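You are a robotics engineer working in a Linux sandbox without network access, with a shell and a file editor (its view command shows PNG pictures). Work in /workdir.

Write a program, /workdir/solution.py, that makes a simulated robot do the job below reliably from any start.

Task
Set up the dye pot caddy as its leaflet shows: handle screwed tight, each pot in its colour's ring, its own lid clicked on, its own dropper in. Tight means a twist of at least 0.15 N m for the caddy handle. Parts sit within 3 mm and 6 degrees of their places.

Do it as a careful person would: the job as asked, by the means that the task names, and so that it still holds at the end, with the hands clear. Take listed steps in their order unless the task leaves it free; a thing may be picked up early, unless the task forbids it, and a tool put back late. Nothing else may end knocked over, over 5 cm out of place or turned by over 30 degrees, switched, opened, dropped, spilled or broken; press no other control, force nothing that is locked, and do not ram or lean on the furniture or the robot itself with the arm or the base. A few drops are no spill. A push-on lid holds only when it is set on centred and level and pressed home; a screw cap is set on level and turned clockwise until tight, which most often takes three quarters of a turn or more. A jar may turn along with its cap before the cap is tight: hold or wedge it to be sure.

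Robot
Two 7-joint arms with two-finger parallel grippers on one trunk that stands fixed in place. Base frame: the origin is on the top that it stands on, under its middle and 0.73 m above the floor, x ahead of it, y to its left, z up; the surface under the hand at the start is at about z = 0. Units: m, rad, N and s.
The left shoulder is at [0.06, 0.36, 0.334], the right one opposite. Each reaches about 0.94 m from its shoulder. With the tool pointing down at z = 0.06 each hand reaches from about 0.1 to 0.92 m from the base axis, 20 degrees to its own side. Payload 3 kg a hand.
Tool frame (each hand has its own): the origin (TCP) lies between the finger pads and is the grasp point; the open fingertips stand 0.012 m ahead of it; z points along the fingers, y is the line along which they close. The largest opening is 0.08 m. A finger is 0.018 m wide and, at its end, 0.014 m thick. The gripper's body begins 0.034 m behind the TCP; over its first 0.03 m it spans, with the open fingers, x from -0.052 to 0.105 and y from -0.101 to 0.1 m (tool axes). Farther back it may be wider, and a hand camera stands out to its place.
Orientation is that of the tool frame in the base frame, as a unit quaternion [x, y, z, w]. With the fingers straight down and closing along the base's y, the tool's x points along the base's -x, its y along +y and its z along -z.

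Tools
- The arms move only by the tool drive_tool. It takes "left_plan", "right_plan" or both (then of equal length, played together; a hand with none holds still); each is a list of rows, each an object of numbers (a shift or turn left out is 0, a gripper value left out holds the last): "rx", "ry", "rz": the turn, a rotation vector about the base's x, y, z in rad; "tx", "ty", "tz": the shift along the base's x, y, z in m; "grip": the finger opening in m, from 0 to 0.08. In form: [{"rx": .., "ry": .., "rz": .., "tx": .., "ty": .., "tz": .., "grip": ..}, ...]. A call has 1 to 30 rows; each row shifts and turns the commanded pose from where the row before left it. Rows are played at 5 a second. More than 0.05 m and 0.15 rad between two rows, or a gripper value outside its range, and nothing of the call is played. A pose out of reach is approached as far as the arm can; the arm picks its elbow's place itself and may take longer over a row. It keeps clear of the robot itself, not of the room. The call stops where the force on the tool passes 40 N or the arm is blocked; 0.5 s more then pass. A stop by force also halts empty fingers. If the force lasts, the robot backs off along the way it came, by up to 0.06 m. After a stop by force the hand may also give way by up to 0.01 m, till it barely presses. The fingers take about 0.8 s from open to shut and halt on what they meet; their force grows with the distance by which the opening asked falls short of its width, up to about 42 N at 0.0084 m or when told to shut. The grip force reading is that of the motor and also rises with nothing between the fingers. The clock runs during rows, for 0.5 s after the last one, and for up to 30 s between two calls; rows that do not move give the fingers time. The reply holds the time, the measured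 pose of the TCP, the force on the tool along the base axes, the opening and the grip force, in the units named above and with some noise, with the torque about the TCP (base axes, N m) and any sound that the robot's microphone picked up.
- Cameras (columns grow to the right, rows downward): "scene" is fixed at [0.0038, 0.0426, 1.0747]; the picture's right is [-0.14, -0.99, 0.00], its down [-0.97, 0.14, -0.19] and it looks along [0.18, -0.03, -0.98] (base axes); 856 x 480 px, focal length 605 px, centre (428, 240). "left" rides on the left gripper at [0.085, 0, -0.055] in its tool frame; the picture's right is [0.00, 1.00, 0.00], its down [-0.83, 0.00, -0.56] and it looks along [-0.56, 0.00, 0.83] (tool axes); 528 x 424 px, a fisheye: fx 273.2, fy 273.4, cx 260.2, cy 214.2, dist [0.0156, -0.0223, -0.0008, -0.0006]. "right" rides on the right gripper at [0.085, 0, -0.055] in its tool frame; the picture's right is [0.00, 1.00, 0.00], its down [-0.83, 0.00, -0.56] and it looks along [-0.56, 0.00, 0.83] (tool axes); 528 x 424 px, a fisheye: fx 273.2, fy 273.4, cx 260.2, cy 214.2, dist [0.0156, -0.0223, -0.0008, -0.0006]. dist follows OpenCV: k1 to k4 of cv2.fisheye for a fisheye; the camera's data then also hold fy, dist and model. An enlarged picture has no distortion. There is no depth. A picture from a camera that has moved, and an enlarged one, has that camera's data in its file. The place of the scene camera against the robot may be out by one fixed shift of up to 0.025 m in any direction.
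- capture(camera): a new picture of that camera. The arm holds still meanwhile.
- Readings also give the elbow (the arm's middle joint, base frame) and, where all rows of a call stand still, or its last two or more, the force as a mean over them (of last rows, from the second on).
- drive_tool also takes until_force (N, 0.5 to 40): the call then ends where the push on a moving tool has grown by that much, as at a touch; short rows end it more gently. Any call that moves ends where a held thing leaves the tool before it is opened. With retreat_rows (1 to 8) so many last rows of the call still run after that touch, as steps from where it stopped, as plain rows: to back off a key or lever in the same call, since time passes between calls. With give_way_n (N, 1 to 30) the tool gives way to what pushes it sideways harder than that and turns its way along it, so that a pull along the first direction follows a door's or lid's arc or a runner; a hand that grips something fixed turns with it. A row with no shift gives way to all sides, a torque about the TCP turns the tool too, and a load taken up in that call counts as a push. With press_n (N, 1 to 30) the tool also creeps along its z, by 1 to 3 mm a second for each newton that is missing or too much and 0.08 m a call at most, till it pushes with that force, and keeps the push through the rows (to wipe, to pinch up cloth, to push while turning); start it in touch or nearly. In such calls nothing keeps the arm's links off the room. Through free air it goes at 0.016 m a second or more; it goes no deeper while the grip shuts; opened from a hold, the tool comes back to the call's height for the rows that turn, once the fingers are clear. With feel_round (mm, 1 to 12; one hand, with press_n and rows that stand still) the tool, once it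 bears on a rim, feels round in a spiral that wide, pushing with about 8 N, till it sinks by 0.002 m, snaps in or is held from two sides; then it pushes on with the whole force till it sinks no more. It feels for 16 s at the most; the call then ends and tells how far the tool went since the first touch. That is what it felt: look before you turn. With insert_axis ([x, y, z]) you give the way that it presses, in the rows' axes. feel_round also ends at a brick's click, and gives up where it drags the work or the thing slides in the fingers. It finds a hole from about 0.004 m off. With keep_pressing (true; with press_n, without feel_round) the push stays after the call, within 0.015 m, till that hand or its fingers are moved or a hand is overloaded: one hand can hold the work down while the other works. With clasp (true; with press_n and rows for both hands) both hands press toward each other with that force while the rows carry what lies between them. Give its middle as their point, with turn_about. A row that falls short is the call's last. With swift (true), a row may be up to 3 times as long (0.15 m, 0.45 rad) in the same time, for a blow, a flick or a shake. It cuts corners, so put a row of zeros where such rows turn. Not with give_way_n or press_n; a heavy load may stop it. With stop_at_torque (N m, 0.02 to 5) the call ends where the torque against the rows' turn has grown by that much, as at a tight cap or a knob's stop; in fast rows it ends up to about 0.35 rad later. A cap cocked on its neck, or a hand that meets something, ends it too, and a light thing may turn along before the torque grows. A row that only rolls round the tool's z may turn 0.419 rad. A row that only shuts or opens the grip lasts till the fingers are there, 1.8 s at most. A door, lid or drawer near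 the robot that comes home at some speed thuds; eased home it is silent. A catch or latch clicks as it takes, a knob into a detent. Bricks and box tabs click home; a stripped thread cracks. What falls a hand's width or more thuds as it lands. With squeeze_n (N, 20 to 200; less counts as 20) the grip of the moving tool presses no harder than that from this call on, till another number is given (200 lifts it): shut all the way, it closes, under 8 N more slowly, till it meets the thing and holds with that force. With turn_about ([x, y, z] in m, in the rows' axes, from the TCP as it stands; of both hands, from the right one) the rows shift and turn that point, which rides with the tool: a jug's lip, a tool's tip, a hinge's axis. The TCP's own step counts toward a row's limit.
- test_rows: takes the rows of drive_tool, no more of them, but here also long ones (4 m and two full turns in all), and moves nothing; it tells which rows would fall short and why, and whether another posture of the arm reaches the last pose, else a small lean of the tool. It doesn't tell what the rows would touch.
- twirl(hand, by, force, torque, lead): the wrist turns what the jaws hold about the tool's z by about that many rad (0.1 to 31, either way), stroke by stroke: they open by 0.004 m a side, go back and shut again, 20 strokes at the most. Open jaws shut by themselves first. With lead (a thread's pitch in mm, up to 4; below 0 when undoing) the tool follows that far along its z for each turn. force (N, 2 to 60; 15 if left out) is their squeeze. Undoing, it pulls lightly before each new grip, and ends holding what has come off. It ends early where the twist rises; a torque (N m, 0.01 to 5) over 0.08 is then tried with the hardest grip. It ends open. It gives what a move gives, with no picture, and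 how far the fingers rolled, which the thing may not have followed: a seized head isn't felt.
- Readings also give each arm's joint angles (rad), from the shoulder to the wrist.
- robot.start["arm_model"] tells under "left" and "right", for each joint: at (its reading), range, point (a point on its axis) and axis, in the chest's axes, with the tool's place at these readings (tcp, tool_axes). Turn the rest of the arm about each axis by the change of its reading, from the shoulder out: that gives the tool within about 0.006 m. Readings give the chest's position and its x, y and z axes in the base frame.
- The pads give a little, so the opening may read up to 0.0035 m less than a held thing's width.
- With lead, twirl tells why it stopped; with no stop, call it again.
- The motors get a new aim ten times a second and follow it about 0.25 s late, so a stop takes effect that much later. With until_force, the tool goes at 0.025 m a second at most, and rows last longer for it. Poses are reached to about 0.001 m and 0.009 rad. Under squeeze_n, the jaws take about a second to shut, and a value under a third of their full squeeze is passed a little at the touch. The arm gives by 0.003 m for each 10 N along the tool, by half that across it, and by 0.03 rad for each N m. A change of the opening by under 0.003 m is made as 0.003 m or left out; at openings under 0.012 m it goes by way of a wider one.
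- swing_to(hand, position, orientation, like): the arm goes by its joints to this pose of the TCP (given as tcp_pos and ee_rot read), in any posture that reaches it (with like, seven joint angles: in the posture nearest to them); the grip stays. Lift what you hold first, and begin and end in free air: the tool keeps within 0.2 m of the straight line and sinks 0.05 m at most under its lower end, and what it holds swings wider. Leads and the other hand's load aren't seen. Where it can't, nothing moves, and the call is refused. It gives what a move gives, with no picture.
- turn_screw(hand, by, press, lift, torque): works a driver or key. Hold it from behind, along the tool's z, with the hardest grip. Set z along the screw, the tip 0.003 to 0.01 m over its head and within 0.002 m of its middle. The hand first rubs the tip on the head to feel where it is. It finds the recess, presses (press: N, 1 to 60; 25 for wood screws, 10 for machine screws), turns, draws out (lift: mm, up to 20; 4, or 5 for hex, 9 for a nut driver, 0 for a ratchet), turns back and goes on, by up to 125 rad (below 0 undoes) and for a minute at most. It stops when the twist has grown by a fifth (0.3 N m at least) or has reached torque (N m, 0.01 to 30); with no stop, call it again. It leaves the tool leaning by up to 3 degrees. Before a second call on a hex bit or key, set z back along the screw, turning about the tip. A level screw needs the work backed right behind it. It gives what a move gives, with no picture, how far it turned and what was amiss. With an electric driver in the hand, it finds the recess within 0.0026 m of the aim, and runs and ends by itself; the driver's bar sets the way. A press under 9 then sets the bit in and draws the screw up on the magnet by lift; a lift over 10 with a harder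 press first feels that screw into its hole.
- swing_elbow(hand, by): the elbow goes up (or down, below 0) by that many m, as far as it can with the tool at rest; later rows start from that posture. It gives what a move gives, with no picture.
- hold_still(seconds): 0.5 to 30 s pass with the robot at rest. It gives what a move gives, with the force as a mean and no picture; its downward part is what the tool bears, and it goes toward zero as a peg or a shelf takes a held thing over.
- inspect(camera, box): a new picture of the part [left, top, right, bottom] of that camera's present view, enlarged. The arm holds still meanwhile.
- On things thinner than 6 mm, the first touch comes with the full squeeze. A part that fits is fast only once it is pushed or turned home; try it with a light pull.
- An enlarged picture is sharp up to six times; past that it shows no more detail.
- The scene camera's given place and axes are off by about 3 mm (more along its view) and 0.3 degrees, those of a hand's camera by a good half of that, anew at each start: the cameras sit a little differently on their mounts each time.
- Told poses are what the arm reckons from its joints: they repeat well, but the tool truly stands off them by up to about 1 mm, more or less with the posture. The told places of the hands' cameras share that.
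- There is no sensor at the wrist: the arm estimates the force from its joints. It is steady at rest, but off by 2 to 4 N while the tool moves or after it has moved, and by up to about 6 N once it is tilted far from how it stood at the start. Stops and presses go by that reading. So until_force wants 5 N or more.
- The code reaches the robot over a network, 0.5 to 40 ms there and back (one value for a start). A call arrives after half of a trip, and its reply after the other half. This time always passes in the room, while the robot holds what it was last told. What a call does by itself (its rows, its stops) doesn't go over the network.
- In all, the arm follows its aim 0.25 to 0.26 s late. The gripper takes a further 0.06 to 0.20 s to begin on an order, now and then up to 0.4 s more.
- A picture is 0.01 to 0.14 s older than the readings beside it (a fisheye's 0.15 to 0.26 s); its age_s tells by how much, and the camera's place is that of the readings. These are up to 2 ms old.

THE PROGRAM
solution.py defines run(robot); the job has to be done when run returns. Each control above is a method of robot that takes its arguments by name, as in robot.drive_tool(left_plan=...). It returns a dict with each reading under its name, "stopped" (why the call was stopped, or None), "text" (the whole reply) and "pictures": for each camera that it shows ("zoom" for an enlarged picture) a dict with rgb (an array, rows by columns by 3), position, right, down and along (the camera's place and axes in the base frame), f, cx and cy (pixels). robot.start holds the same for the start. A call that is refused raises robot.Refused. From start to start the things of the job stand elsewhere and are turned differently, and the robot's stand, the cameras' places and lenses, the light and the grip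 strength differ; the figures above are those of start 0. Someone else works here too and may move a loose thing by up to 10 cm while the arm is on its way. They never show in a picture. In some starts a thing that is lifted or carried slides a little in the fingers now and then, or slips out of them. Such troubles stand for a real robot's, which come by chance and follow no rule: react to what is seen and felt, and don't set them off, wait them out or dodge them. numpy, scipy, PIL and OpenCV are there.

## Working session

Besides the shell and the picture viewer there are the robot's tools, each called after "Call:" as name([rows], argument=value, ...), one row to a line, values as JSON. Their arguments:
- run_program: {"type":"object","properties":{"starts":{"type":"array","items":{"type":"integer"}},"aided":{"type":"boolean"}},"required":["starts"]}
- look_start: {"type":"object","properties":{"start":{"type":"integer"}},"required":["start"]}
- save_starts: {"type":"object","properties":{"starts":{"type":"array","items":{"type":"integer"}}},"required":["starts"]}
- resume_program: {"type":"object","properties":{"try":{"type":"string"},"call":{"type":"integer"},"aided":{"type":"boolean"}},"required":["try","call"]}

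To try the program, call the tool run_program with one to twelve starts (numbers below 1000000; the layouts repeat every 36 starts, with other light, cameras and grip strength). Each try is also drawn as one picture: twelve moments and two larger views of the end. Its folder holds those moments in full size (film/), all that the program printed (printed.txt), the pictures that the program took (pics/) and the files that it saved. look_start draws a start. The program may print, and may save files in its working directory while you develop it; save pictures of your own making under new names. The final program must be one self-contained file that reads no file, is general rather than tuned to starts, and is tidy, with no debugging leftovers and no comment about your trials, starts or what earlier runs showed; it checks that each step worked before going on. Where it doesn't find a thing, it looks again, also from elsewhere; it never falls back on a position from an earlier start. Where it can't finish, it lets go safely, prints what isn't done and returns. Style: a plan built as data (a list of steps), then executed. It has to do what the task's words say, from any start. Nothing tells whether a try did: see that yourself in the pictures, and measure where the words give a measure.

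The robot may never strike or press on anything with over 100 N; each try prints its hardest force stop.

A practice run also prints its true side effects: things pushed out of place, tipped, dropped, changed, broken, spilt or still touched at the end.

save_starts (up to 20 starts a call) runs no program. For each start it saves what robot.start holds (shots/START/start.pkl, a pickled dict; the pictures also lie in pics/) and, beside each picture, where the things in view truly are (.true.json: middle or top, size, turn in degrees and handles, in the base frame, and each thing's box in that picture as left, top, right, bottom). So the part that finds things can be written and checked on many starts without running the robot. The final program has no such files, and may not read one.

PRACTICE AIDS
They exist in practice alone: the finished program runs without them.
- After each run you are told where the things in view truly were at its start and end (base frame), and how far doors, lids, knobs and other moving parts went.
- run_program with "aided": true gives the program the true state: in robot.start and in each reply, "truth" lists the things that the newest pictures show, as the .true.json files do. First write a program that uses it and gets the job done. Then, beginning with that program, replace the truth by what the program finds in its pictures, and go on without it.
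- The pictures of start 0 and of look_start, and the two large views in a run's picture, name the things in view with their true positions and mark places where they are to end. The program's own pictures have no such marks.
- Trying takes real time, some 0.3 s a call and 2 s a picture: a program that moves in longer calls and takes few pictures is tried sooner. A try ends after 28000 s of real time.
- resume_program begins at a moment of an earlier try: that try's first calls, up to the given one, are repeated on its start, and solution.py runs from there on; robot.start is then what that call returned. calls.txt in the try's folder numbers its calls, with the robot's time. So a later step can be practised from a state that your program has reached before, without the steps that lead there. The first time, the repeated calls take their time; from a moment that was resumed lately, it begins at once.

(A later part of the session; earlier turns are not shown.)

Call:
run_program(starts=[396,397,398,399,400,401,402,403,404,405,406,407])

```text
start 396: the program ran to its end; ended at 726 s after 508 calls; force stops 0; side effects: none; picture: runs/044_start396/film.png
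truly, at the start (base frame, m): pot caddy middle [0.341, -0.158, 0.019], turned 172.0 degrees; dye pot middle [0.242, -0.342, 0.029], turned 66.0 degrees; dropper middle [0.354, 0.223, 0.058], turned -108.0 degrees; dye pot middle [0.174, 0.129, 0.029], turned -117.0 degrees; dropper middle [0.382, 0.314, 0.058], turned -108.0 degrees; dye pot middle [0.158, -0.164, 0.029], turned 115.0 degrees; dropper middle [0.339, 0.177, 0.058], turned -108.0 degrees; dye pot middle [0.328, 0.07, 0.029], turned -75.0 degrees; dropper middle [0.368, 0.271, 0.058], turned -108.0 degrees; caddy handle middle [0.387, -0.393, 0.02], turned 63.0 degrees; pot lid middle [0.133, 0.24, 0.011], turned -135.0 degrees; pot lid middle [0.204, 0.041, 0.011], turned -83.0 degrees; pot lid middle [0.236, 0.373, 0.011], turned -150.0 degrees; pot lid middle [0.111, 0.024, 0.011], turned 32.0 degrees; dye pot caddy leaflet middle [0.576, -0.102, 0.133], turned -90.0 degrees; dropper block middle [0.36, 0.247, 0.02], turned -108.0 degrees
truly, at the end (base frame, m): pot caddy middle [0.34, -0.158, 0.019], turned 172.0 degrees; dye pot middle [0.387, -0.22, 0.037], turned 21.0 degrees; dropper middle [0.388, -0.22, 0.072], turned 146.0 degrees; dye pot middle [0.277, -0.206, 0.037], turned 115.0 degrees; dropper middle [0.277, -0.207, 0.072], turned 4.0 degrees; dye pot middle [0.402, -0.112, 0.037], turned 152.0 degrees; dropper middle [0.403, -0.112, 0.072], turned -4.0 degrees; dye pot middle [0.292, -0.096, 0.037], turned 46.0 degrees; dropper middle [0.292, -0.096, 0.072], turned 11.0 degrees; caddy handle middle [0.34, -0.158, 0.091], turned 18.0 degrees; pot lid middle [0.387, -0.22, 0.068], turned -112.0 degrees; pot lid middle [0.277, -0.206, 0.068], turned 141.0 degrees; pot lid middle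 [0.402, -0.112, 0.068], turned -128.0 degrees; pot lid middle [0.292, -0.096, 0.068], turned 62.0 degrees
stand the handle on its stud: the handle slipped out of the fingers
The caddy is set up.

start 397: the program ran to its end; ended at 679 s after 483 calls; force stops 0; side effects: none; picture: runs/044_start397/film.png
truly, at the start (base frame, m): pot caddy middle [0.283, 0.049, 0.019], turned 170.0 degrees; dye pot middle [0.435, -0.142, 0.029], turned 155.0 degrees; dropper middle [0.478, 0.171, 0.058], turned -89.0 degrees; dye pot middle [0.302, 0.287, 0.029], turned -133.0 degrees; dropper middle [0.475, 0.266, 0.058], turned -89.0 degrees; dye pot middle [0.342, -0.177, 0.029], turned -157.0 degrees; dropper middle [0.479, 0.123, 0.058], turned -89.0 degrees; dye pot middle [0.447, -0.012, 0.029], turned -106.0 degrees; dropper middle [0.476, 0.221, 0.058], turned -89.0 degrees; caddy handle middle [0.463, -0.306, 0.02], turned 85.0 degrees; pot lid middle [0.19, 0.243, 0.011], turned -55.0 degrees; pot lid middle [0.469, 0.385, 0.011], turned -103.0 degrees; pot lid middle [0.571, -0.31, 0.011], turned -165.0 degrees; dye pot caddy leaflet middle [0.624, -0.01, 0.133], turned -90.0 degrees; dropper block middle [0.476, 0.195, 0.02], turned -89.0 degrees
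truly, at the end (base frame, m): pot caddy middle [0.282, 0.05, 0.019], turned 171.0 degrees; dye pot middle [0.328, -0.014, 0.037], turned 176.0 degrees; dropper middle [0.328, -0.013, 0.072], turned 143.0 degrees; dye pot middle [0.22, 0.004, 0.037], turned -179.0 degrees; dropper middle [0.22, 0.005, 0.072], turned -172.0 degrees; dye pot middle [0.345, 0.095, 0.037], turned -113.0 degrees; dropper middle [0.345, 0.095, 0.072], turned -52.0 degrees; dye pot middle [0.236, 0.113, 0.037], turned -71.0 degrees; dropper middle [0.236, 0.114, 0.072], turned -30.0 degrees; caddy handle middle [0.282, 0.05, 0.091], turned 78.0 degrees; pot lid middle [0.328, -0.014, 0.068], turned -56.0 degrees; pot lid middle [0.22, 0.004, 0.068], turned 35.0 degrees; pot lid middle [0.345, 0.095, 0.068], turned 24.0 degrees; pot lid middle [0.236, 0.113, 0.068], turned 65.0 degrees
stand the handle on its stud: the handle slipped out of the fingers
The caddy is set up.

start 398: the program ran to its end; ended at 673 s after 482 calls; force stops 0; side effects: none; picture: runs/044_start398/film.png
truly, at the start (base frame, m): pot caddy middle [0.365, -0.023, 0.019], turned -84.0 degrees; dye pot middle [0.393, -0.31, 0.029], turned 156.0 degrees; dropper middle [0.397, 0.214, 0.058], turned -81.0 degrees; dye pot middle [0.56, 0.288, 0.029], turned -118.0 degrees; dropper middle [0.381, 0.308, 0.058], turned -81.0 degrees; dye pot middle [0.381, -0.184, 0.029], turned -146.0 degrees; dropper middle [0.405, 0.167, 0.058], turned -81.0 degrees; dye pot middle [0.276, 0.16, 0.029], turned 24.0 degrees; dropper middle [0.389, 0.263, 0.058], turned -81.0 degrees; caddy handle middle [0.448, -0.393, 0.02], turned 0.0 degrees; pot lid middle [0.163, 0.147, 0.011], turned -163.0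 degrees; pot lid middle [0.19, -0.079, 0.011], turned -132.0 degrees; pot lid middle [0.189, 0.269, 0.011], turned 79.0 degrees; pot lid middle [0.238, -0.32, 0.011], turned 60.0 degrees; dye pot caddy leaflet middle [0.612, -0.074, 0.133], turned -92.0 degrees; dropper block middle [0.392, 0.238, 0.02], turned -81.0 degrees
truly, at the end (base frame, m): pot caddy middle [0.364, -0.022, 0.019], turned -83.0 degrees; dye pot middle [0.413, 0.038, 0.037], turned 97.0 degrees; dropper middle [0.414, 0.038, 0.072], turned -112.0 degrees; dye pot middle [0.426, -0.071, 0.037], turned -133.0 degrees; dropper middle [0.427, -0.071, 0.072], turned -89.0 degrees; dye pot middle [0.304, 0.026, 0.037], turned -58.0 degrees; dropper middle [0.305, 0.025, 0.072], turned -22.0 degrees; dye pot middle [0.317, -0.084, 0.037], turned -22.0 degrees; dropper middle [0.318, -0.084, 0.072], turned -171.0 degrees; caddy handle middle [0.364, -0.022, 0.091], turned 74.0 degrees; pot lid middle [0.413, 0.038, 0.068], turned -119.0 degrees; pot lid middle [0.426, -0.071, 0.068], turned -155.0 degrees; pot lid middle [0.304, 0.026, 0.068], turned -42.0 degrees; pot lid middle [0.317, -0.084, 0.068], turned -159.0 degrees
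set the red pot in its ring: something has been moved
The caddy is set up.

start 399: the program ran to its end; ended at 1021 s after 705 calls; force stops 0; side effects: none; picture: runs/044_start399/film.png
truly, at the start (base frame, m): pot caddy middle [0.193, -0.091, 0.019], turned -17.0 degrees; dye pot middle [0.151, -0.265, 0.029], turned -163.0 degrees; dropper middle [0.412, 0.088, 0.058], turned -73.0 degrees; dye pot middle [0.284, 0.13, 0.029], turned 52.0 degrees; dropper middle [0.382, 0.178, 0.058], turned -73.0 degrees; dye pot middle [0.465, -0.368, 0.029], turned 96.0 degrees; dropper middle [0.426, 0.042, 0.058], turned -73.0 degrees; dropper middle [0.396, 0.135, 0.058], turned -73.0 degrees; caddy handle middle [0.348, -0.43, 0.02], turned 3.0 degrees; pot lid middle [0.421, -0.143, 0.011], turned -10.0 degrees; pot lid middle [0.185, -0.352, 0.011], turned -176.0 degrees; pot lid middle [0.387, 0.291, 0.011], turned 120.0 degrees; pot lid middle [0.273, -0.267, 0.011], turned -20.0 degrees; dropper block middle [0.403, 0.111, 0.02], turned -73.0 degrees; dye pot caddy leaflet middle [0.599, -0.071, 0.133], turned -94.0 degrees; plunger middle [0.42, -0.625, 0.063], turned 90.0 degrees
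truly, at the end (base frame, m): pot caddy middle [0.194, -0.09, 0.019], turned -16.0 degrees; dye pot middle [0.156, -0.022, 0.037], turned -155.0 degrees; dropper middle [0.156, -0.022, 0.072], turned 174.0 degrees; dye pot middle [0.262, -0.052, 0.037], turned 54.0 degrees; dropper middle [0.261, -0.053, 0.072], turned -179.0 degrees; dye pot middle [0.126, -0.129, 0.037], turned 81.0 degrees; dropper middle [0.127, -0.13, 0.072], turned -111.0 degrees; dye pot middle [0.233, -0.158, 0.037], turned 19.0 degrees; dropper middle [0.233, -0.157, 0.072], turned -148.0 degrees; caddy handle middle [0.194, -0.09, 0.091], turned -39.0 degrees; pot lid middle [0.156, -0.022, 0.068], turned 131.0 degrees; pot lid middle [0.262, -0.052, 0.068], turned 171.0 degrees; pot lid middle [0.126, -0.129, 0.068], turned 99.0 degrees; pot lid middle [0.233, -0.158, 0.068], turned -110.0 degrees
click the yellow lid on: the fingers met something on the way to the yellow lid
put the yellow dropper in: the yellow dropper has not stayed in its place
The caddy is set up.

start 400: the program ran to its end; ended at 800 s after 529 calls; force stops 0; side effects: none; picture: runs/044_start400/film.png
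truly, at the start (base frame, m): pot caddy middle [0.204, -0.062, 0.019], turned 102.0 degrees; dye pot middle [0.403, -0.151, 0.029], turned 174.0 degrees; dropper middle [0.426, 0.099, 0.058], turned -94.0 degrees; dye pot middle [0.323, 0.295, 0.029], turned 143.0 degrees; dropper middle [0.431, 0.194, 0.058], turned -94.0 degrees; dye pot middle [0.458, -0.447, 0.029], turned -124.0 degrees; dropper middle [0.422, 0.051, 0.058], turned -94.0 degrees; dye pot middle [0.556, 0.178, 0.029], turned -83.0 degrees; dropper middle [0.428, 0.149, 0.058], turned -94.0 degrees; caddy handle middle [0.325, -0.345, 0.02], turned 77.0 degrees; pot lid middle [0.41, -0.071, 0.011], turned -93.0 degrees; pot lid middle [0.433, -0.295, 0.011], turned 156.0 degrees; pot lid middle [0.216, 0.185, 0.011], turned -54.0 degrees; pot lid middle [0.35, -0.518, 0.011], turned 145.0 degrees; dye pot caddy leaflet middle [0.617, -0.13, 0.133], turned -88.0 degrees; dropper block middle [0.426, 0.123, 0.02], turned -94.0 degrees
truly, at the end (base frame, m): pot caddy middle [0.203, -0.061, 0.019], turned 104.0 degrees; dye pot middle [0.163, -0.129, 0.037], turned 6.0 degrees; dropper middle [0.163, -0.129, 0.072], turned -95.0 degrees; dye pot middle [0.136, -0.022, 0.037], turned -136.0 degrees; dropper middle [0.136, -0.023, 0.072], turned -81.0 degrees; dye pot middle [0.269, -0.102, 0.037], turned -131.0 degrees; dropper middle [0.268, -0.102, 0.072], turned 159.0 degrees; dye pot middle [0.243, 0.005, 0.037], turned -129.0 degrees; dropper middle [0.243, 0.005, 0.072], turned -88.0 degrees; caddy handle middle [0.203, -0.061, 0.091], turned 21.0 degrees; pot lid middle [0.163, -0.129, 0.068], turned 130.0 degrees; pot lid middle [0.136, -0.022, 0.068], turned -9.0 degrees; pot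 lid middle [0.269, -0.102, 0.068], turned -114.0 degrees; pot lid middle [0.243, 0.005, 0.068], turned 99.0 degrees
click the yellow lid on: the yellow lid is not where it was
The caddy is set up.

start 401: the program ran to its end; ended at 877 s after 613 calls; force stops 0; side effects: none; picture: runs/044_start401/film.png
truly, at the start (base frame, m): pot caddy middle [0.389, 0.015, 0.019], turned -87.0 degrees; dye pot middle [0.199, -0.332, 0.029], turned 125.0 degrees; dropper middle [0.419, 0.259, 0.058], turned -95.0 degrees; dye pot middle [0.206, 0.192, 0.029], turned -121.0 degrees; dropper middle [0.425, 0.353, 0.058], turned -95.0 degrees; dye pot middle [0.488, -0.285, 0.029], turned -71.0 degrees; dropper middle [0.415, 0.211, 0.058], turned -95.0 degrees; dye pot middle [0.314, 0.175, 0.029], turned -40.0 degrees; dropper middle [0.422, 0.308, 0.058], turned -95.0 degrees; caddy handle middle [0.175, -0.198, 0.02], turned -45.0 degrees; pot lid middle [0.326, 0.355, 0.011], turned -151.0 degrees; pot lid middle [0.148, -0.043, 0.011], turned 95.0 degrees; pot lid middle [0.12, 0.247, 0.011], turned 10.0 degrees; pot lid middle [0.333, -0.181, 0.011], turned -61.0 degrees; dye pot caddy leaflet middle [0.608, -0.019, 0.133], turned -90.0 degrees; dropper block middle [0.419, 0.283, 0.02], turned -95.0 degrees
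truly, at the end (base frame, m): pot caddy middle [0.387, 0.015, 0.019], turned -87.0 degrees; dye pot middle [0.439, 0.074, 0.037], turned 136.0 degrees; dropper middle [0.44, 0.075, 0.072], turned -114.0 degrees; dye pot middle [0.445, -0.037, 0.037], turned 145.0 degrees; dropper middle [0.445, -0.036, 0.072], turned 157.0 degrees; dye pot middle [0.329, 0.066, 0.037], turned 7.0 degrees; dropper middle [0.329, 0.066, 0.072], turned 6.0 degrees; dye pot middle [0.336, -0.043, 0.037], turned -29.0 degrees; dropper middle [0.336, -0.043, 0.072], turned -61.0 degrees; caddy handle middle [0.387, 0.015, 0.091], turned 60.0 degrees; pot lid middle [0.439, 0.074, 0.068], turned 25.0 degrees; pot lid middle [0.445, -0.037, 0.068], turned 25.0 degrees; pot lid middle [0.329, 0.066, 0.068], turned -22.0 degrees; pot lid middle [0.336, -0.043, 0.068], turned 174.0 degrees
click the yellow lid on: the yellow lid is not where it was
click the green lid on: there is no room to put the green lid down
put the yellow dropper in: the yellow dropper is not where it was
The caddy is set up.

start 402: the program ran to its end; ended at 695 s after 498 calls; force stops 0; side effects: none; picture: runs/044_start402/film.png
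truly, at the start (base frame, m): pot caddy middle [0.396, -0.119, 0.019], turned 171.0 degrees; dye pot middle [0.227, -0.359, 0.029], turned 58.0 degrees; dropper middle [0.473, 0.092, 0.058], turned -81.0 degrees; dye pot middle [0.326, 0.356, 0.029], turned 175.0 degrees; dropper middle [0.456, 0.185, 0.058], turned -81.0 degrees; dye pot middle [0.193, -0.216, 0.029], turned 36.0 degrees; dropper middle [0.48, 0.044, 0.058], turned -81.0 degrees; dye pot middle [0.236, 0.296, 0.029], turned -19.0 degrees; dropper middle [0.464, 0.141, 0.058], turned -81.0 degrees; caddy handle middle [0.44, -0.325, 0.02], turned 79.0 degrees; pot lid middle [0.288, 0.088, 0.011], turned 4.0 degrees; pot lid middle [0.392, -0.497, 0.011], turned 3.0 degrees; pot lid middle [0.1, 0.102, 0.011], turned -54.0 degrees; pot lid middle [0.226, -0.01, 0.011], turned 77.0 degrees; dye pot caddy leaflet middle [0.624, -0.11, 0.133], turned -90.0 degrees; dropper block middle [0.467, 0.115, 0.02], turned -81.0 degrees
truly, at the end (base frame, m): pot caddy middle [0.395, -0.118, 0.019], turned 172.0 degrees; dye pot middle [0.441, -0.179, 0.037], turned 5.0 degrees; dropper middle [0.441, -0.179, 0.072], turned -111.0 degrees; dye pot middle [0.333, -0.165, 0.037], turned -20.0 degrees; dropper middle [0.333, -0.165, 0.072], turned -13.0 degrees; dye pot middle [0.457, -0.071, 0.037], turned 52.0 degrees; dropper middle [0.458, -0.072, 0.072], turned -156.0 degrees; dye pot middle [0.348, -0.055, 0.037], turned -170.0 degrees; dropper middle [0.348, -0.056, 0.072], turned -21.0 degrees; caddy handle middle [0.395, -0.118, 0.091], turned 68.0 degrees; pot lid middle [0.441, -0.179, 0.068], turned 18.0 degrees; pot lid middle [0.333, -0.165, 0.068], turned 160.0 degrees; pot lid middle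 [0.457, -0.071, 0.068], turned 19.0 degrees; pot lid middle [0.348, -0.055, 0.068], turned 61.0 degrees
stand the handle on its stud: the handle slipped out of the fingers
The caddy is set up.

start 403: the program ran to its end; ended at 671 s after 476 calls; force stops 0; side effects: none; picture: runs/044_start403/film.png
truly, at the start (base frame, m): pot caddy middle [0.289, 0.104, 0.019], turned 12.0 degrees; dye pot middle [0.451, -0.253, 0.029], turned 119.0 degrees; dropper middle [0.461, 0.258, 0.058], turned -92.0 degrees; dye pot middle [0.339, 0.405, 0.029], turned 62.0 degrees; dropper middle [0.463, 0.352, 0.058], turned -92.0 degrees; dye pot middle [0.381, -0.09, 0.029], turned 96.0 degrees; dropper middle [0.46, 0.209, 0.058], turned -92.0 degrees; dye pot middle [0.647, 0.271, 0.029], turned 21.0 degrees; dropper middle [0.462, 0.307, 0.058], turned -92.0 degrees; caddy handle middle [0.428, -0.388, 0.02], turned -11.0 degrees; pot lid middle [0.464, 0.09, 0.011], turned -132.0 degrees; pot lid middle [0.239, -0.225, 0.011], turned 66.0 degrees; pot lid middle [0.327, 0.305, 0.011], turned 89.0 degrees; pot lid middle [0.209, -0.392, 0.011], turned 46.0 degrees; dye pot caddy leaflet middle [0.617, -0.026, 0.133], turned -90.0 degrees; dropper block middle [0.461, 0.282, 0.02], turned -92.0 degrees
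truly, at the end (base frame, m): pot caddy middle [0.289, 0.106, 0.019], turned 14.0 degrees; dye pot middle [0.222, 0.148, 0.037], turned -167.0 degrees; dropper middle [0.222, 0.148, 0.072], turned -79.0 degrees; dye pot middle [0.329, 0.173, 0.037], turned -172.0 degrees; dropper middle [0.329, 0.173, 0.072], turned 19.0 degrees; dye pot middle [0.248, 0.04, 0.037], turned -4.0 degrees; dropper middle [0.248, 0.04, 0.072], turned -33.0 degrees; dye pot middle [0.356, 0.066, 0.037], turned -107.0 degrees; dropper middle [0.356, 0.066, 0.072], turned -56.0 degrees; caddy handle middle [0.289, 0.106, 0.091], turned 29.0 degrees; pot lid middle [0.222, 0.148, 0.068], turned -6.0 degrees; pot lid middle [0.329, 0.173, 0.068], turned 101.0 degrees; pot lid middle [0.248, 0.04, 0.068], turned 59.0 degrees; pot lid middle [0.356, 0.066, 0.068], turned -41.0 degrees
The caddy is set up.

start 404: the program ran to its end; ended at 692 s after 495 calls; force stops 0; side effects: none; picture: runs/044_start404/film.png
truly, at the start (base frame, m): pot caddy middle [0.35, 0.09, 0.019], turned -90.0 degrees; dye pot middle [0.444, -0.072, 0.029], turned 18.0 degrees; dropper middle [0.435, 0.313, 0.058], turned -93.0 degrees; dye pot middle [0.161, 0.129, 0.029], turned 103.0 degrees; dropper middle [0.438, 0.408, 0.058], turned -93.0 degrees; dye pot middle [0.299, -0.175, 0.029], turned 171.0 degrees; dropper middle [0.433, 0.265, 0.058], turned -93.0 degrees; dye pot middle [0.228, 0.401, 0.029], turned 52.0 degrees; dropper middle [0.437, 0.363, 0.058], turned -93.0 degrees; caddy handle middle [0.462, -0.258, 0.02], turned 84.0 degrees; pot lid middle [0.135, 0.032, 0.011], turned 105.0 degrees; pot lid middle [0.316, -0.088, 0.011], turned 36.0 degrees; pot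 lid middle [0.342, 0.253, 0.011], turned 6.0 degrees; pot lid middle [0.181, -0.087, 0.011], turned 135.0 degrees; dye pot caddy leaflet middle [0.624, 0.092, 0.133], turned -90.0 degrees; dropper block middle [0.435, 0.337, 0.02], turned -93.0 degrees
truly, at the end (base frame, m): pot caddy middle [0.349, 0.09, 0.019], turned -88.0 degrees; dye pot middle [0.403, 0.147, 0.037], turned 73.0 degrees; dropper middle [0.403, 0.148, 0.072], turned 14.0 degrees; dye pot middle [0.407, 0.037, 0.037], turned 69.0 degrees; dropper middle [0.407, 0.036, 0.072], turned -90.0 degrees; dye pot middle [0.292, 0.143, 0.037], turned -141.0 degrees; dropper middle [0.292, 0.144, 0.072], turned -39.0 degrees; dye pot middle [0.297, 0.033, 0.037], turned -21.0 degrees; dropper middle [0.298, 0.033, 0.072], turned -91.0 degrees; caddy handle middle [0.349, 0.09, 0.091], turned -6.0 degrees; pot lid middle [0.403, 0.147, 0.068], turned 74.0 degrees; pot lid middle [0.407, 0.037, 0.068], turned -21.0 degrees; pot lid middle [0.292, 0.143, 0.068], turned 113.0 degrees; pot lid middle [0.297, 0.033, 0.068], turned 15.0 degrees
put the green dropper in: the green dropper slipped out of the fingers
The caddy is set up.

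start 405: the program ran to its end; ended at 654 s after 479 calls; force stops 0; side effects: none; picture: runs/044_start405/film.png
truly, at the start (base frame, m): pot caddy middle [0.385, 0.132, 0.019], turned -178.0 degrees; dye pot middle [0.305, -0.049, 0.029], turned -14.0 degrees; dropper middle [0.468, 0.33, 0.058], turned -96.0 degrees; dye pot middle [0.146, 0.157, 0.029], turned -177.0 degrees; dropper middle [0.476, 0.424, 0.058], turned -96.0 degrees; dye pot middle [0.358, -0.198, 0.029], turned -180.0 degrees; dropper middle [0.464, 0.282, 0.058], turned -96.0 degrees; dye pot middle [0.219, 0.265, 0.029], turned -61.0 degrees; dropper middle [0.472, 0.379, 0.058], turned -96.0 degrees; caddy handle middle [0.44, -0.057, 0.02], turned 100.0 degrees; pot lid middle [0.137, 0.057, 0.011], turned 105.0 degrees; pot lid middle [0.078, -0.195, 0.011], turned 96.0 degrees; pot lid middle [0.355, 0.465, 0.011], turned -112.0 degrees; pot lid middle [0.143, -0.085, 0.011], turned -78.0 degrees; dye pot caddy leaflet middle [0.625, 0.171, 0.133], turned -90.0 degrees; dropper block middle [0.469, 0.354, 0.02], turned -96.0 degrees
truly, at the end (base frame, m): pot caddy middle [0.385, 0.133, 0.019], turned -177.0 degrees; dye pot middle [0.442, 0.08, 0.037], turned -86.0 degrees; dropper middle [0.442, 0.08, 0.072], turned -54.0 degrees; dye pot middle [0.334, 0.075, 0.037], turned 142.0 degrees; dropper middle [0.334, 0.075, 0.072], turned -2.0 degrees; dye pot middle [0.436, 0.19, 0.037], turned 129.0 degrees; dropper middle [0.436, 0.19, 0.072], turned -152.0 degrees; dye pot middle [0.327, 0.184, 0.037], turned 176.0 degrees; dropper middle [0.327, 0.184, 0.072], turned -123.0 degrees; caddy handle middle [0.385, 0.133, 0.091], turned -64.0 degrees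; pot lid middle [0.442, 0.08, 0.068], turned 24.0 degrees; pot lid middle [0.334, 0.075, 0.068], turned -148.0 degrees; pot lid middle [0.436, 0.19, 0.068], turned -124.0 degrees; pot lid middle [0.327, 0.184, 0.068], turned 32.0 degrees
set the green pot in its ring: the fingers met something on the way to the green pot
The caddy is set up.

start 406: the program ran to its end; ended at 778 s after 529 calls; force stops 0; side effects: none; picture: runs/044_start406/film.png
truly, at the start (base frame, m): pot caddy middle [0.266, 0.155, 0.019], turned -77.0 degrees; dye pot middle [0.231, -0.131, 0.029], turned -76.0 degrees; dropper middle [0.421, 0.36, 0.058], turned -87.0 degrees; dye pot middle [0.534, 0.446, 0.029], turned 34.0 degrees; dropper middle [0.413, 0.455, 0.058], turned -87.0 degrees; dye pot middle [0.078, -0.185, 0.029], turned -98.0 degrees; dropper middle [0.423, 0.312, 0.058], turned -87.0 degrees; dye pot middle [0.328, 0.355, 0.029], turned -44.0 degrees; dropper middle [0.417, 0.41, 0.058], turned -87.0 degrees; caddy handle middle [0.428, 0.017, 0.02], turned 92.0 degrees; pot lid middle [0.249, 0.498, 0.011], turned -169.0 degrees; pot lid middle [0.501, -0.192, 0.011], turned -17.0 degrees; pot lid middle [0.06, 0.235, 0.011], turned 104.0 degrees; pot lid middle [0.244, -0.041, 0.011], turned -104.0 degrees; dropper block middle [0.418, 0.384, 0.02], turned -87.0 degrees; dye pot caddy leaflet middle [0.574, 0.14, 0.133], turned -90.0 degrees
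truly, at the end (base frame, m): pot caddy middle [0.266, 0.154, 0.019], turned -75.0 degrees; dye pot middle [0.306, 0.221, 0.037], turned -90.0 degrees; dropper middle [0.306, 0.221, 0.072], turned 48.0 degrees; dye pot middle [0.333, 0.115, 0.037], turned -16.0 degrees; dropper middle [0.333, 0.115, 0.072], turned 115.0 degrees; dropper middle [0.197, 0.194, 0.072], turned -27.0 degrees; dye pot middle [0.226, 0.087, 0.037], turned 16.0 degrees; dropper middle [0.225, 0.086, 0.072], turned -177.0 degrees; caddy handle middle [0.266, 0.154, 0.091], turned 179.0 degrees; pot lid middle [0.306, 0.221, 0.068], turned 159.0 degrees; pot lid middle [0.333, 0.115, 0.068], turned -121.0 degrees; pot lid middle [0.198, 0.194, 0.068], turned -91.0 degrees; pot lid middle [0.226, 0.087, 0.068], turned 129.0 degrees
set the yellow pot in its ring: the yellow pot is not where it was
The caddy is set up.

start 407: the program ran to its end; ended at 667 s after 479 calls; force stops 0; side effects: none; picture: runs/044_start407/film.png
truly, at the start (base frame, m): pot caddy middle [0.353, -0.092, 0.019], turned -91.0 degrees; dye pot middle [0.419, -0.31, 0.029], turned -168.0 degrees; dropper middle [0.401, 0.107, 0.058], turned -83.0 degrees; dye pot middle [0.324, 0.353, 0.029], turned 8.0 degrees; dropper middle [0.388, 0.201, 0.058], turned -83.0 degrees; dye pot middle [0.31, -0.289, 0.029], turned 50.0 degrees; dropper middle [0.406, 0.059, 0.058], turned -83.0 degrees; dye pot middle [0.575, 0.125, 0.029], turned 11.0 degrees; dropper middle [0.394, 0.156, 0.058], turned -83.0 degrees; caddy handle middle [0.502, -0.473, 0.02], turned 115.0 degrees; pot lid middle [0.208, -0.444, 0.011], turned -5.0 degrees; dye pot caddy leaflet middle [0.574, -0.137, 0.133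], turned -91.0 degrees; dropper block middle [0.396, 0.131, 0.02], turned -83.0 degrees
truly, at the end (base frame, m): pot caddy middle [0.354, -0.091, 0.019], turned -90.0 degrees; dye pot middle [0.409, -0.037, 0.037], turned -101.0 degrees; dropper middle [0.41, -0.037, 0.072], turned -112.0 degrees; dye pot middle [0.409, -0.148, 0.037], turned 151.0 degrees; dropper middle [0.409, -0.147, 0.072], turned -91.0 degrees; dye pot middle [0.299, -0.037, 0.037], turned 101.0 degrees; dropper middle [0.299, -0.037, 0.072], turned -16.0 degrees; dye pot middle [0.298, -0.147, 0.037], turned 161.0 degrees; dropper middle [0.299, -0.147, 0.072], turned -158.0 degrees; caddy handle middle [0.354, -0.091, 0.091], turned 174.0 degrees; pot lid middle [0.409, -0.037, 0.068], turned -155.0 degrees; pot lid middle [0.409, -0.148, 0.068], turned 4.0 degrees; pot lid middle [0.299, -0.037, 0.068], turned -40.0 degrees; pot lid middle [0.298, -0.147, 0.068], turned -64.0 degrees
The caddy is set up.
```

View /workdir/runs/044_start399/film.png

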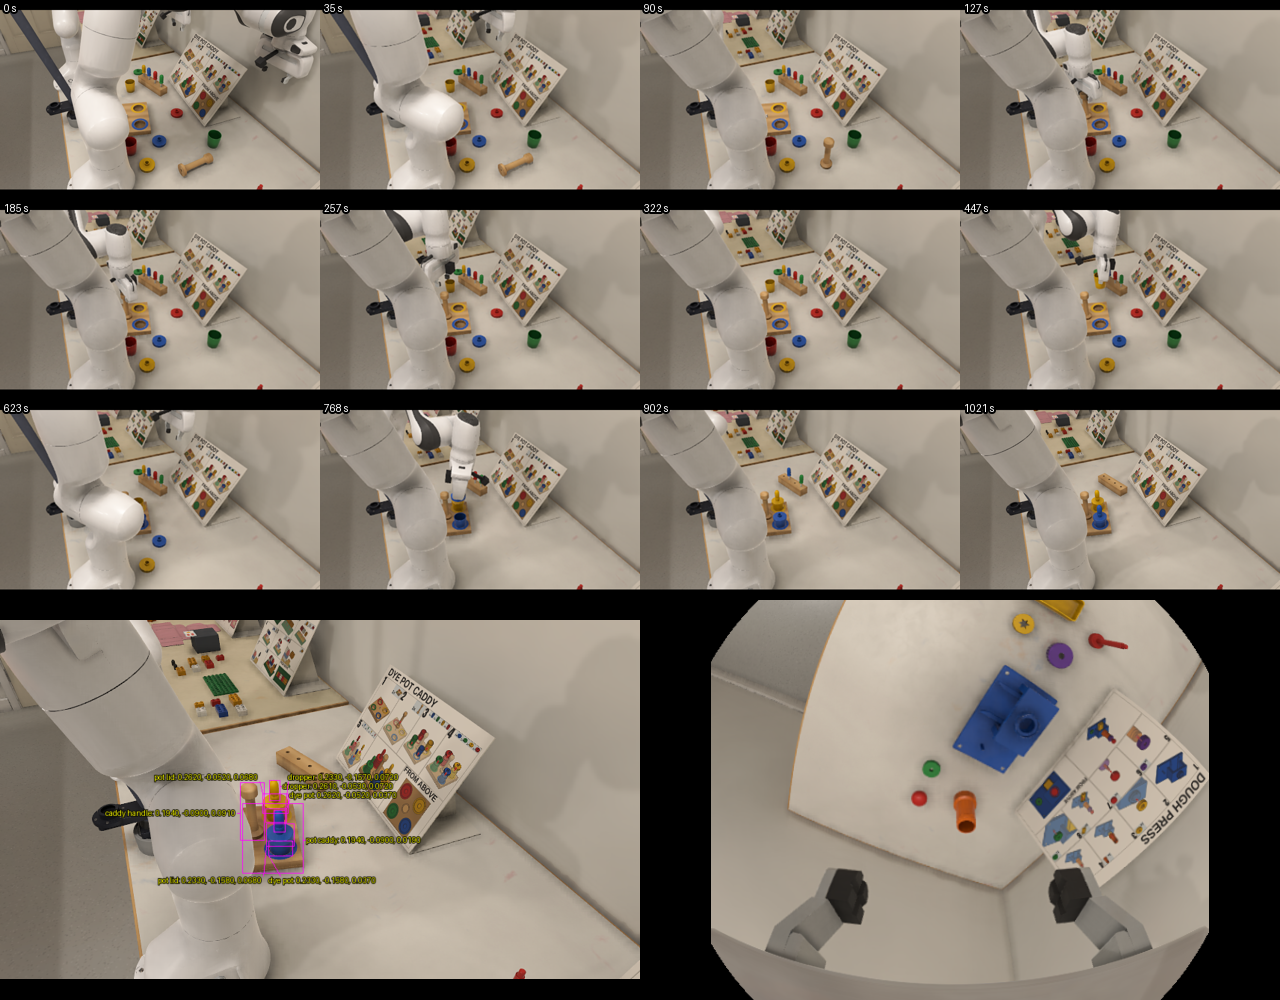

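```bash
cd /workdir; for s in 399 401 405; do echo == $s; python - <<E
import itertools
L=[l.split() for l in open('runs/044_start$s/calls.txt') if l[0].isdigit()]
s=''
for l in L:
    k={'drive_tool':'d','swing_to':'S','inspect':'i','capture':'C','hold_still':'','test_rows':'t'}.get(l[3],'?')
    s+=k+('!' if len(l)>4 else '')
    if int(l[0])%50==0: s+='['+l[0]+']'
print(s)
E
done; head -3 runs/044_start399/calls.txt; ls runs/044_start399/pics/*.png | xargs -n1 basename | tr '\n' ' ' | sed 's/.png//g'
```

```text
== 399
ddddSSCSCSCSCSSSCSCSCSCdStiddiddiStCidddd[50]SdSSStCidddiddiSStCiidddddStiddddddddddddddddddd[100]dddddddddddddddddddddddddddddddddddddddddddddddddd[150]ddddddddidStStStStStSStStSStSSSdSStStSStSSSSStSSSS[200]StSSSSSStStSSSSStCiddiddiStCidddddSSSSStCidddid[250]diSStCiidddddiSSStCiddiddiStCiidddddiStCiddidd[300]iSSStCiidddddiSSSSSSStCiddiddiStCiidddddidStCi[350]ddiddiStCiiddddddiSSdSSStCidddddSSCSCSCSCSSd[400]SCSCSCSCSSSSSiSSidSStSSSSStSStttSStddddiStCid[450]ddddStCiddiddiStCiiddddddiSStCiddiddiSStCiiddd[500]dddiStCiddiddiStCiidddddddiStCiddiddiStCiididd[550]ddiStCiddiddiSStCiididdddidSCSCSCSCSSSCSCS[600]CSCSCSCSCSCSSSCSCSCSCSSiSiSiSiSiSSiSiSid[650]StiddiddiSStCiididdddiSStCiddiddiStCiididdddiSS[700]
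== 401
dddSSSCSCSCSCSSSCSCSCSCSSdSStidddidddiSSt[50]CiddddddSStCiddiddiStCiidddddtiddddddddddddddddd[100]ddddddddddddddddddddddddddddddidStCiddiddiSStCii[150]ddddiSSdSSStCiddddidddiSStCiidddddiStCiddidddiS[200]StCiiddddiStCiddiddiSStCiidddddidSStCiddiddiSS[250]tCiiddddddiSStCiddiddSSCSCSCSCSSdSCSCSCS[300]CSiSidStddddiStCidddddStCiddiddiStCiiddddiSSdSS[350]tStSStSStCiddidddiSStiddddddSCSCSCSCSSdSCSC[400]SCSCSiSSSSiSiSidStddddiSStCiidddddidSStCiddidd[450]iSStCiiddddddddiSStCiddiddiSStCiididdddiStCidd[500]iddSSCSCSCSCSSSCSCSCSCSiSiSiSidStddddiSSt[550]CiididdddidStCiddiddiStCiididdddiStCiddiddiSSt[600]CiididdddiSS
== 405
dddSSSCSCSCSCSSSCSCSCSCdStiddiddiSStCiddd[50]dddSStCiddiddiStCiidddddtidddddddddddddddddddddd[100]ddddddddddddddddddddddddddidSStCiddiddiStCiidddd[150]iSStCiddidddiStCiiddddiStCidddddSCSCSCSCSSS[200]CSCSCSCSiSiSiSidStddddiSStCiiddddiSSdSSStCid[250]diddiStCiiddddidSStCiddiddiSStCiiddddiSSdSSStC[300]iddiddiStCiiddddddddiSStCiddiddiSStCiidddddddiS[350]StCidddiddiSStCiiddddddiStCiddiddiSStCiididddd[400]iStCidddiddiSStCiididddddiSStCiddiddiStCiididd[450]ddiStCiddiddiStCiididdddiSS
1 1.9 s drive_tool
2 3.9 s drive_tool
3 5.8 s drive_tool
000_left 000_right 000_scene 010_left 014_left 017_left 020_left 027_right 030_right 034_right 037_right 042_zoom 046_zoom 049_zoom 054_right 055_zoom 070_left 071_zoom 076_zoom 080_zoom 086_left 087_zoom 088_zoom 097_zoom 189_zoom 257_right 258_zoom 261_zoom 264_zoom 268_right 269_zoom 284_left 285_zoom 289_zoom 292_zoom 297_left 298_zoom 299_zoom 306_zoom 312_left 313_zoom 316_zoom 319_zoom 324_left 325_zoom 326_zoom 332_zoom 336_left 337_zoom 341_zoom 344_zoom 350_left 351_zoom 352_zoom 358_zoom 369_right 370_zoom 373_zoom 376_zoom 381_right 382_zoom 383_zoom 389_zoom 394_right 395_zoom 398_zoom 401_zoom 406_right 407_zoom 408_zoom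 415_zoom 424_left 425_zoom 435_left 438_left 441_left 444_left 450_right 453_right 457_right 460_right 466_zoom 469_zoom 496_zoom 500_left 501_zoom 511_left 512_zoom 515_zoom 518_zoom 522_left 523_zoom 524_zoom 531_zoom 536_left 537_zoom 541_zoom 544_zoom 549_left 550_zoom 551_zoom 558_zoom 562_left 563_zoom 566_zoom 569_zoom 574_left 575_zoom 576_zoom 584_zoom 588_left 589_zoom 592_zoom 595_zoom 599_left 600_zoom 601_zoom 603_zoom 608_zoom 613_left 614_zoom 617_zoom 620_zoom 625_left 626_zoom 627_zoom 629_zoom 634_zoom 638_left 641_left 644_left 647_left 653_right 656_right 659_right 662_right 665_right 668_right 671_right 674_right 679_left 682_left 685_left 689_left 692_zoom 694_zoom 696_zoom 698_zoom 700_zoom 703_zoom 705_zoom 708_zoom 712_zoom 715_zoom 718_zoom 723_left 724_zoom 725_zoom 727_zoom 732_zoom 737_left 738_zoom 741_zoom 744_zoom 749_left 750_zoom 751_zoom 753_zoom 758_zoom 
```

```bash
cd /workdir; ls runs/044_start401/pics/*.png | xargs -n1 basename | tr '\n' ' ' | sed 's/.png//g; s/_zoom/z/g; s/_left/l/g; s/_right/r/g'; echo; ls runs/044_start405/pics/*.png | xargs -n1 basename | tr '\n' ' ' | sed 's/.png//g; s/_zoom/z/g; s/_left/l/g; s/_right/r/g'; cat > dev/sheet.py <<'E'
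import sys,glob
from PIL import Image, ImageDraw
d=sys.argv[1]; ns=sys.argv[2:]; n=4; w=310
W=Image.new('RGB',(w*n,w*((len(ns)+n-1)//n)))
for i,k in enumerate(ns):
    im=Image.open(glob.glob(f'{d}/pics/{int(k):03d}_*.png')[0]).convert('RGB'); im.thumbnail((w,w)); ImageDraw.Draw(im).text((4,4),k,fill=(255,0,255)); W.paste(im,((i%n)*w,(i//n)*w))
W.save('/tmp/sheet.png')
E
python dev/sheet.py runs/044_start399 424 425 466 496 626 629 634 692 694 708 715 732
```

```text
000l 000r 000_scene 010l 013l 017l 020l 027r 030r 034r 037r 046z 051z 056z 063l 064z 078l 079z 082z 086z 090l 091z 092z 101z 158z 164l 165z 168z 171z 177l 178z 179z 184z 194r 195z 201z 205z 211r 212z 213z 219z 224r 225z 228z 232z 237r 238z 239z 245z 249r 250z 254z 257z 262r 263z 264z 270z 277r 278z 281z 284z 290r 291z 292z 299z 304r 305z 309z 315r 318r 321r 324r 331l 334l 337l 340l 343z 345z 354z 358l 359z 368l 369z 373z 376z 380l 381z 382z 387z 404r 405z 408z 412z 417z 426r 429r 432r 435r 442l 445l 448l 451l 453z 459z 461z 463z 472z 477r 478z 479z 485z 491r 492z 495z 499z 504r 505z 506z 515z 520r 521z 524z 528z 533r 534z 535z 537z 542z 546r 547z 550z 556r 559r 563r 566r 571l 574l 577l 580l 582z 584z 586z 589z 597z 602l 603z 604z 606z 611z 616l 617z 621z 624z 628l 629z 630z 632z 637z 641l 642z 645z 648z 653l 654z 655z 657z 663z 
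000l 000r 000_scene 010l 013l 017l 020l 027r 030r 034r 037r 042z 046z 049z 055r 056z 069r 070z 074z 078z 082r 083z 084z 093z 153z 160r 161z 164z 168z 172r 173z 174z 180z 185r 186z 190z 194z 198r 199z 200z 206z 210r 211z 220r 223r 227r 230r 235l 238l 242l 245l 247z 250z 252z 254z 263z 268l 269z 270z 276z 285r 286z 290z 293z 297r 298z 299z 304z 311r 312z 315z 318z 323r 324z 325z 331z 341l 342z 345z 348z 352l 353z 354z 364z 369l 370z 373z 376z 381l 382z 383z 392z 397l 398z 402z 406z 411l 412z 413z 420z 424l 425z 428z 432z 437l 438z 439z 441z 446z 450l 451z 455z 459z 464l 465z 466z 468z 474z 479l 480z 483z 487z 491l 492z 493z 495z 500z 504l 505z 508z 511z 516l 517z 518z 520z 525z 
```

View /tmp/sheet.png

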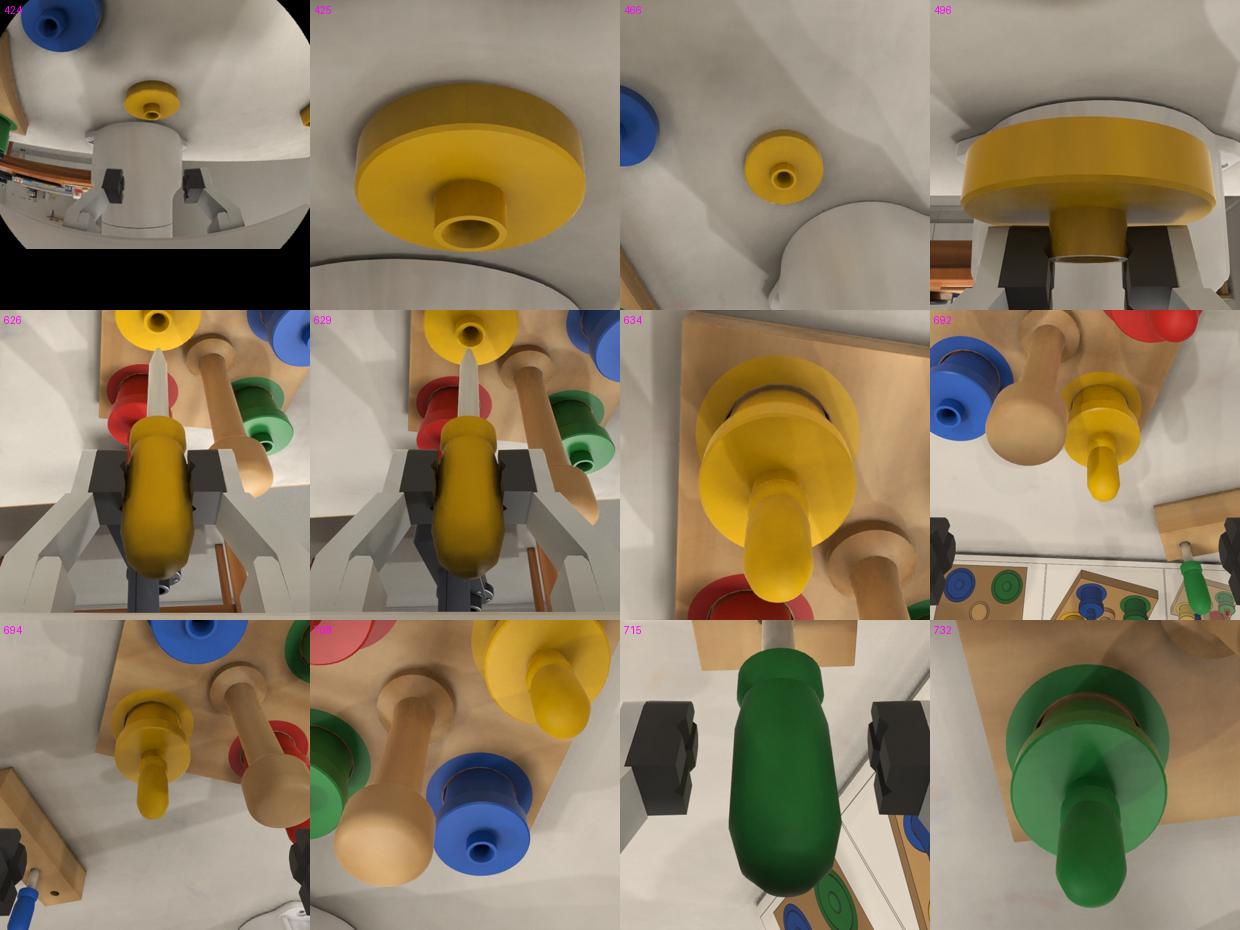

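```bash
cd /workdir; python dev/sheet.py runs/044_start401 305 309 404 408 412 417 453 459 472 547 550 582; cp /tmp/sheet.png /tmp/sheet1.png; python dev/sheet.py runs/044_start405 210 211 247 263
```

```text
(no output)
```

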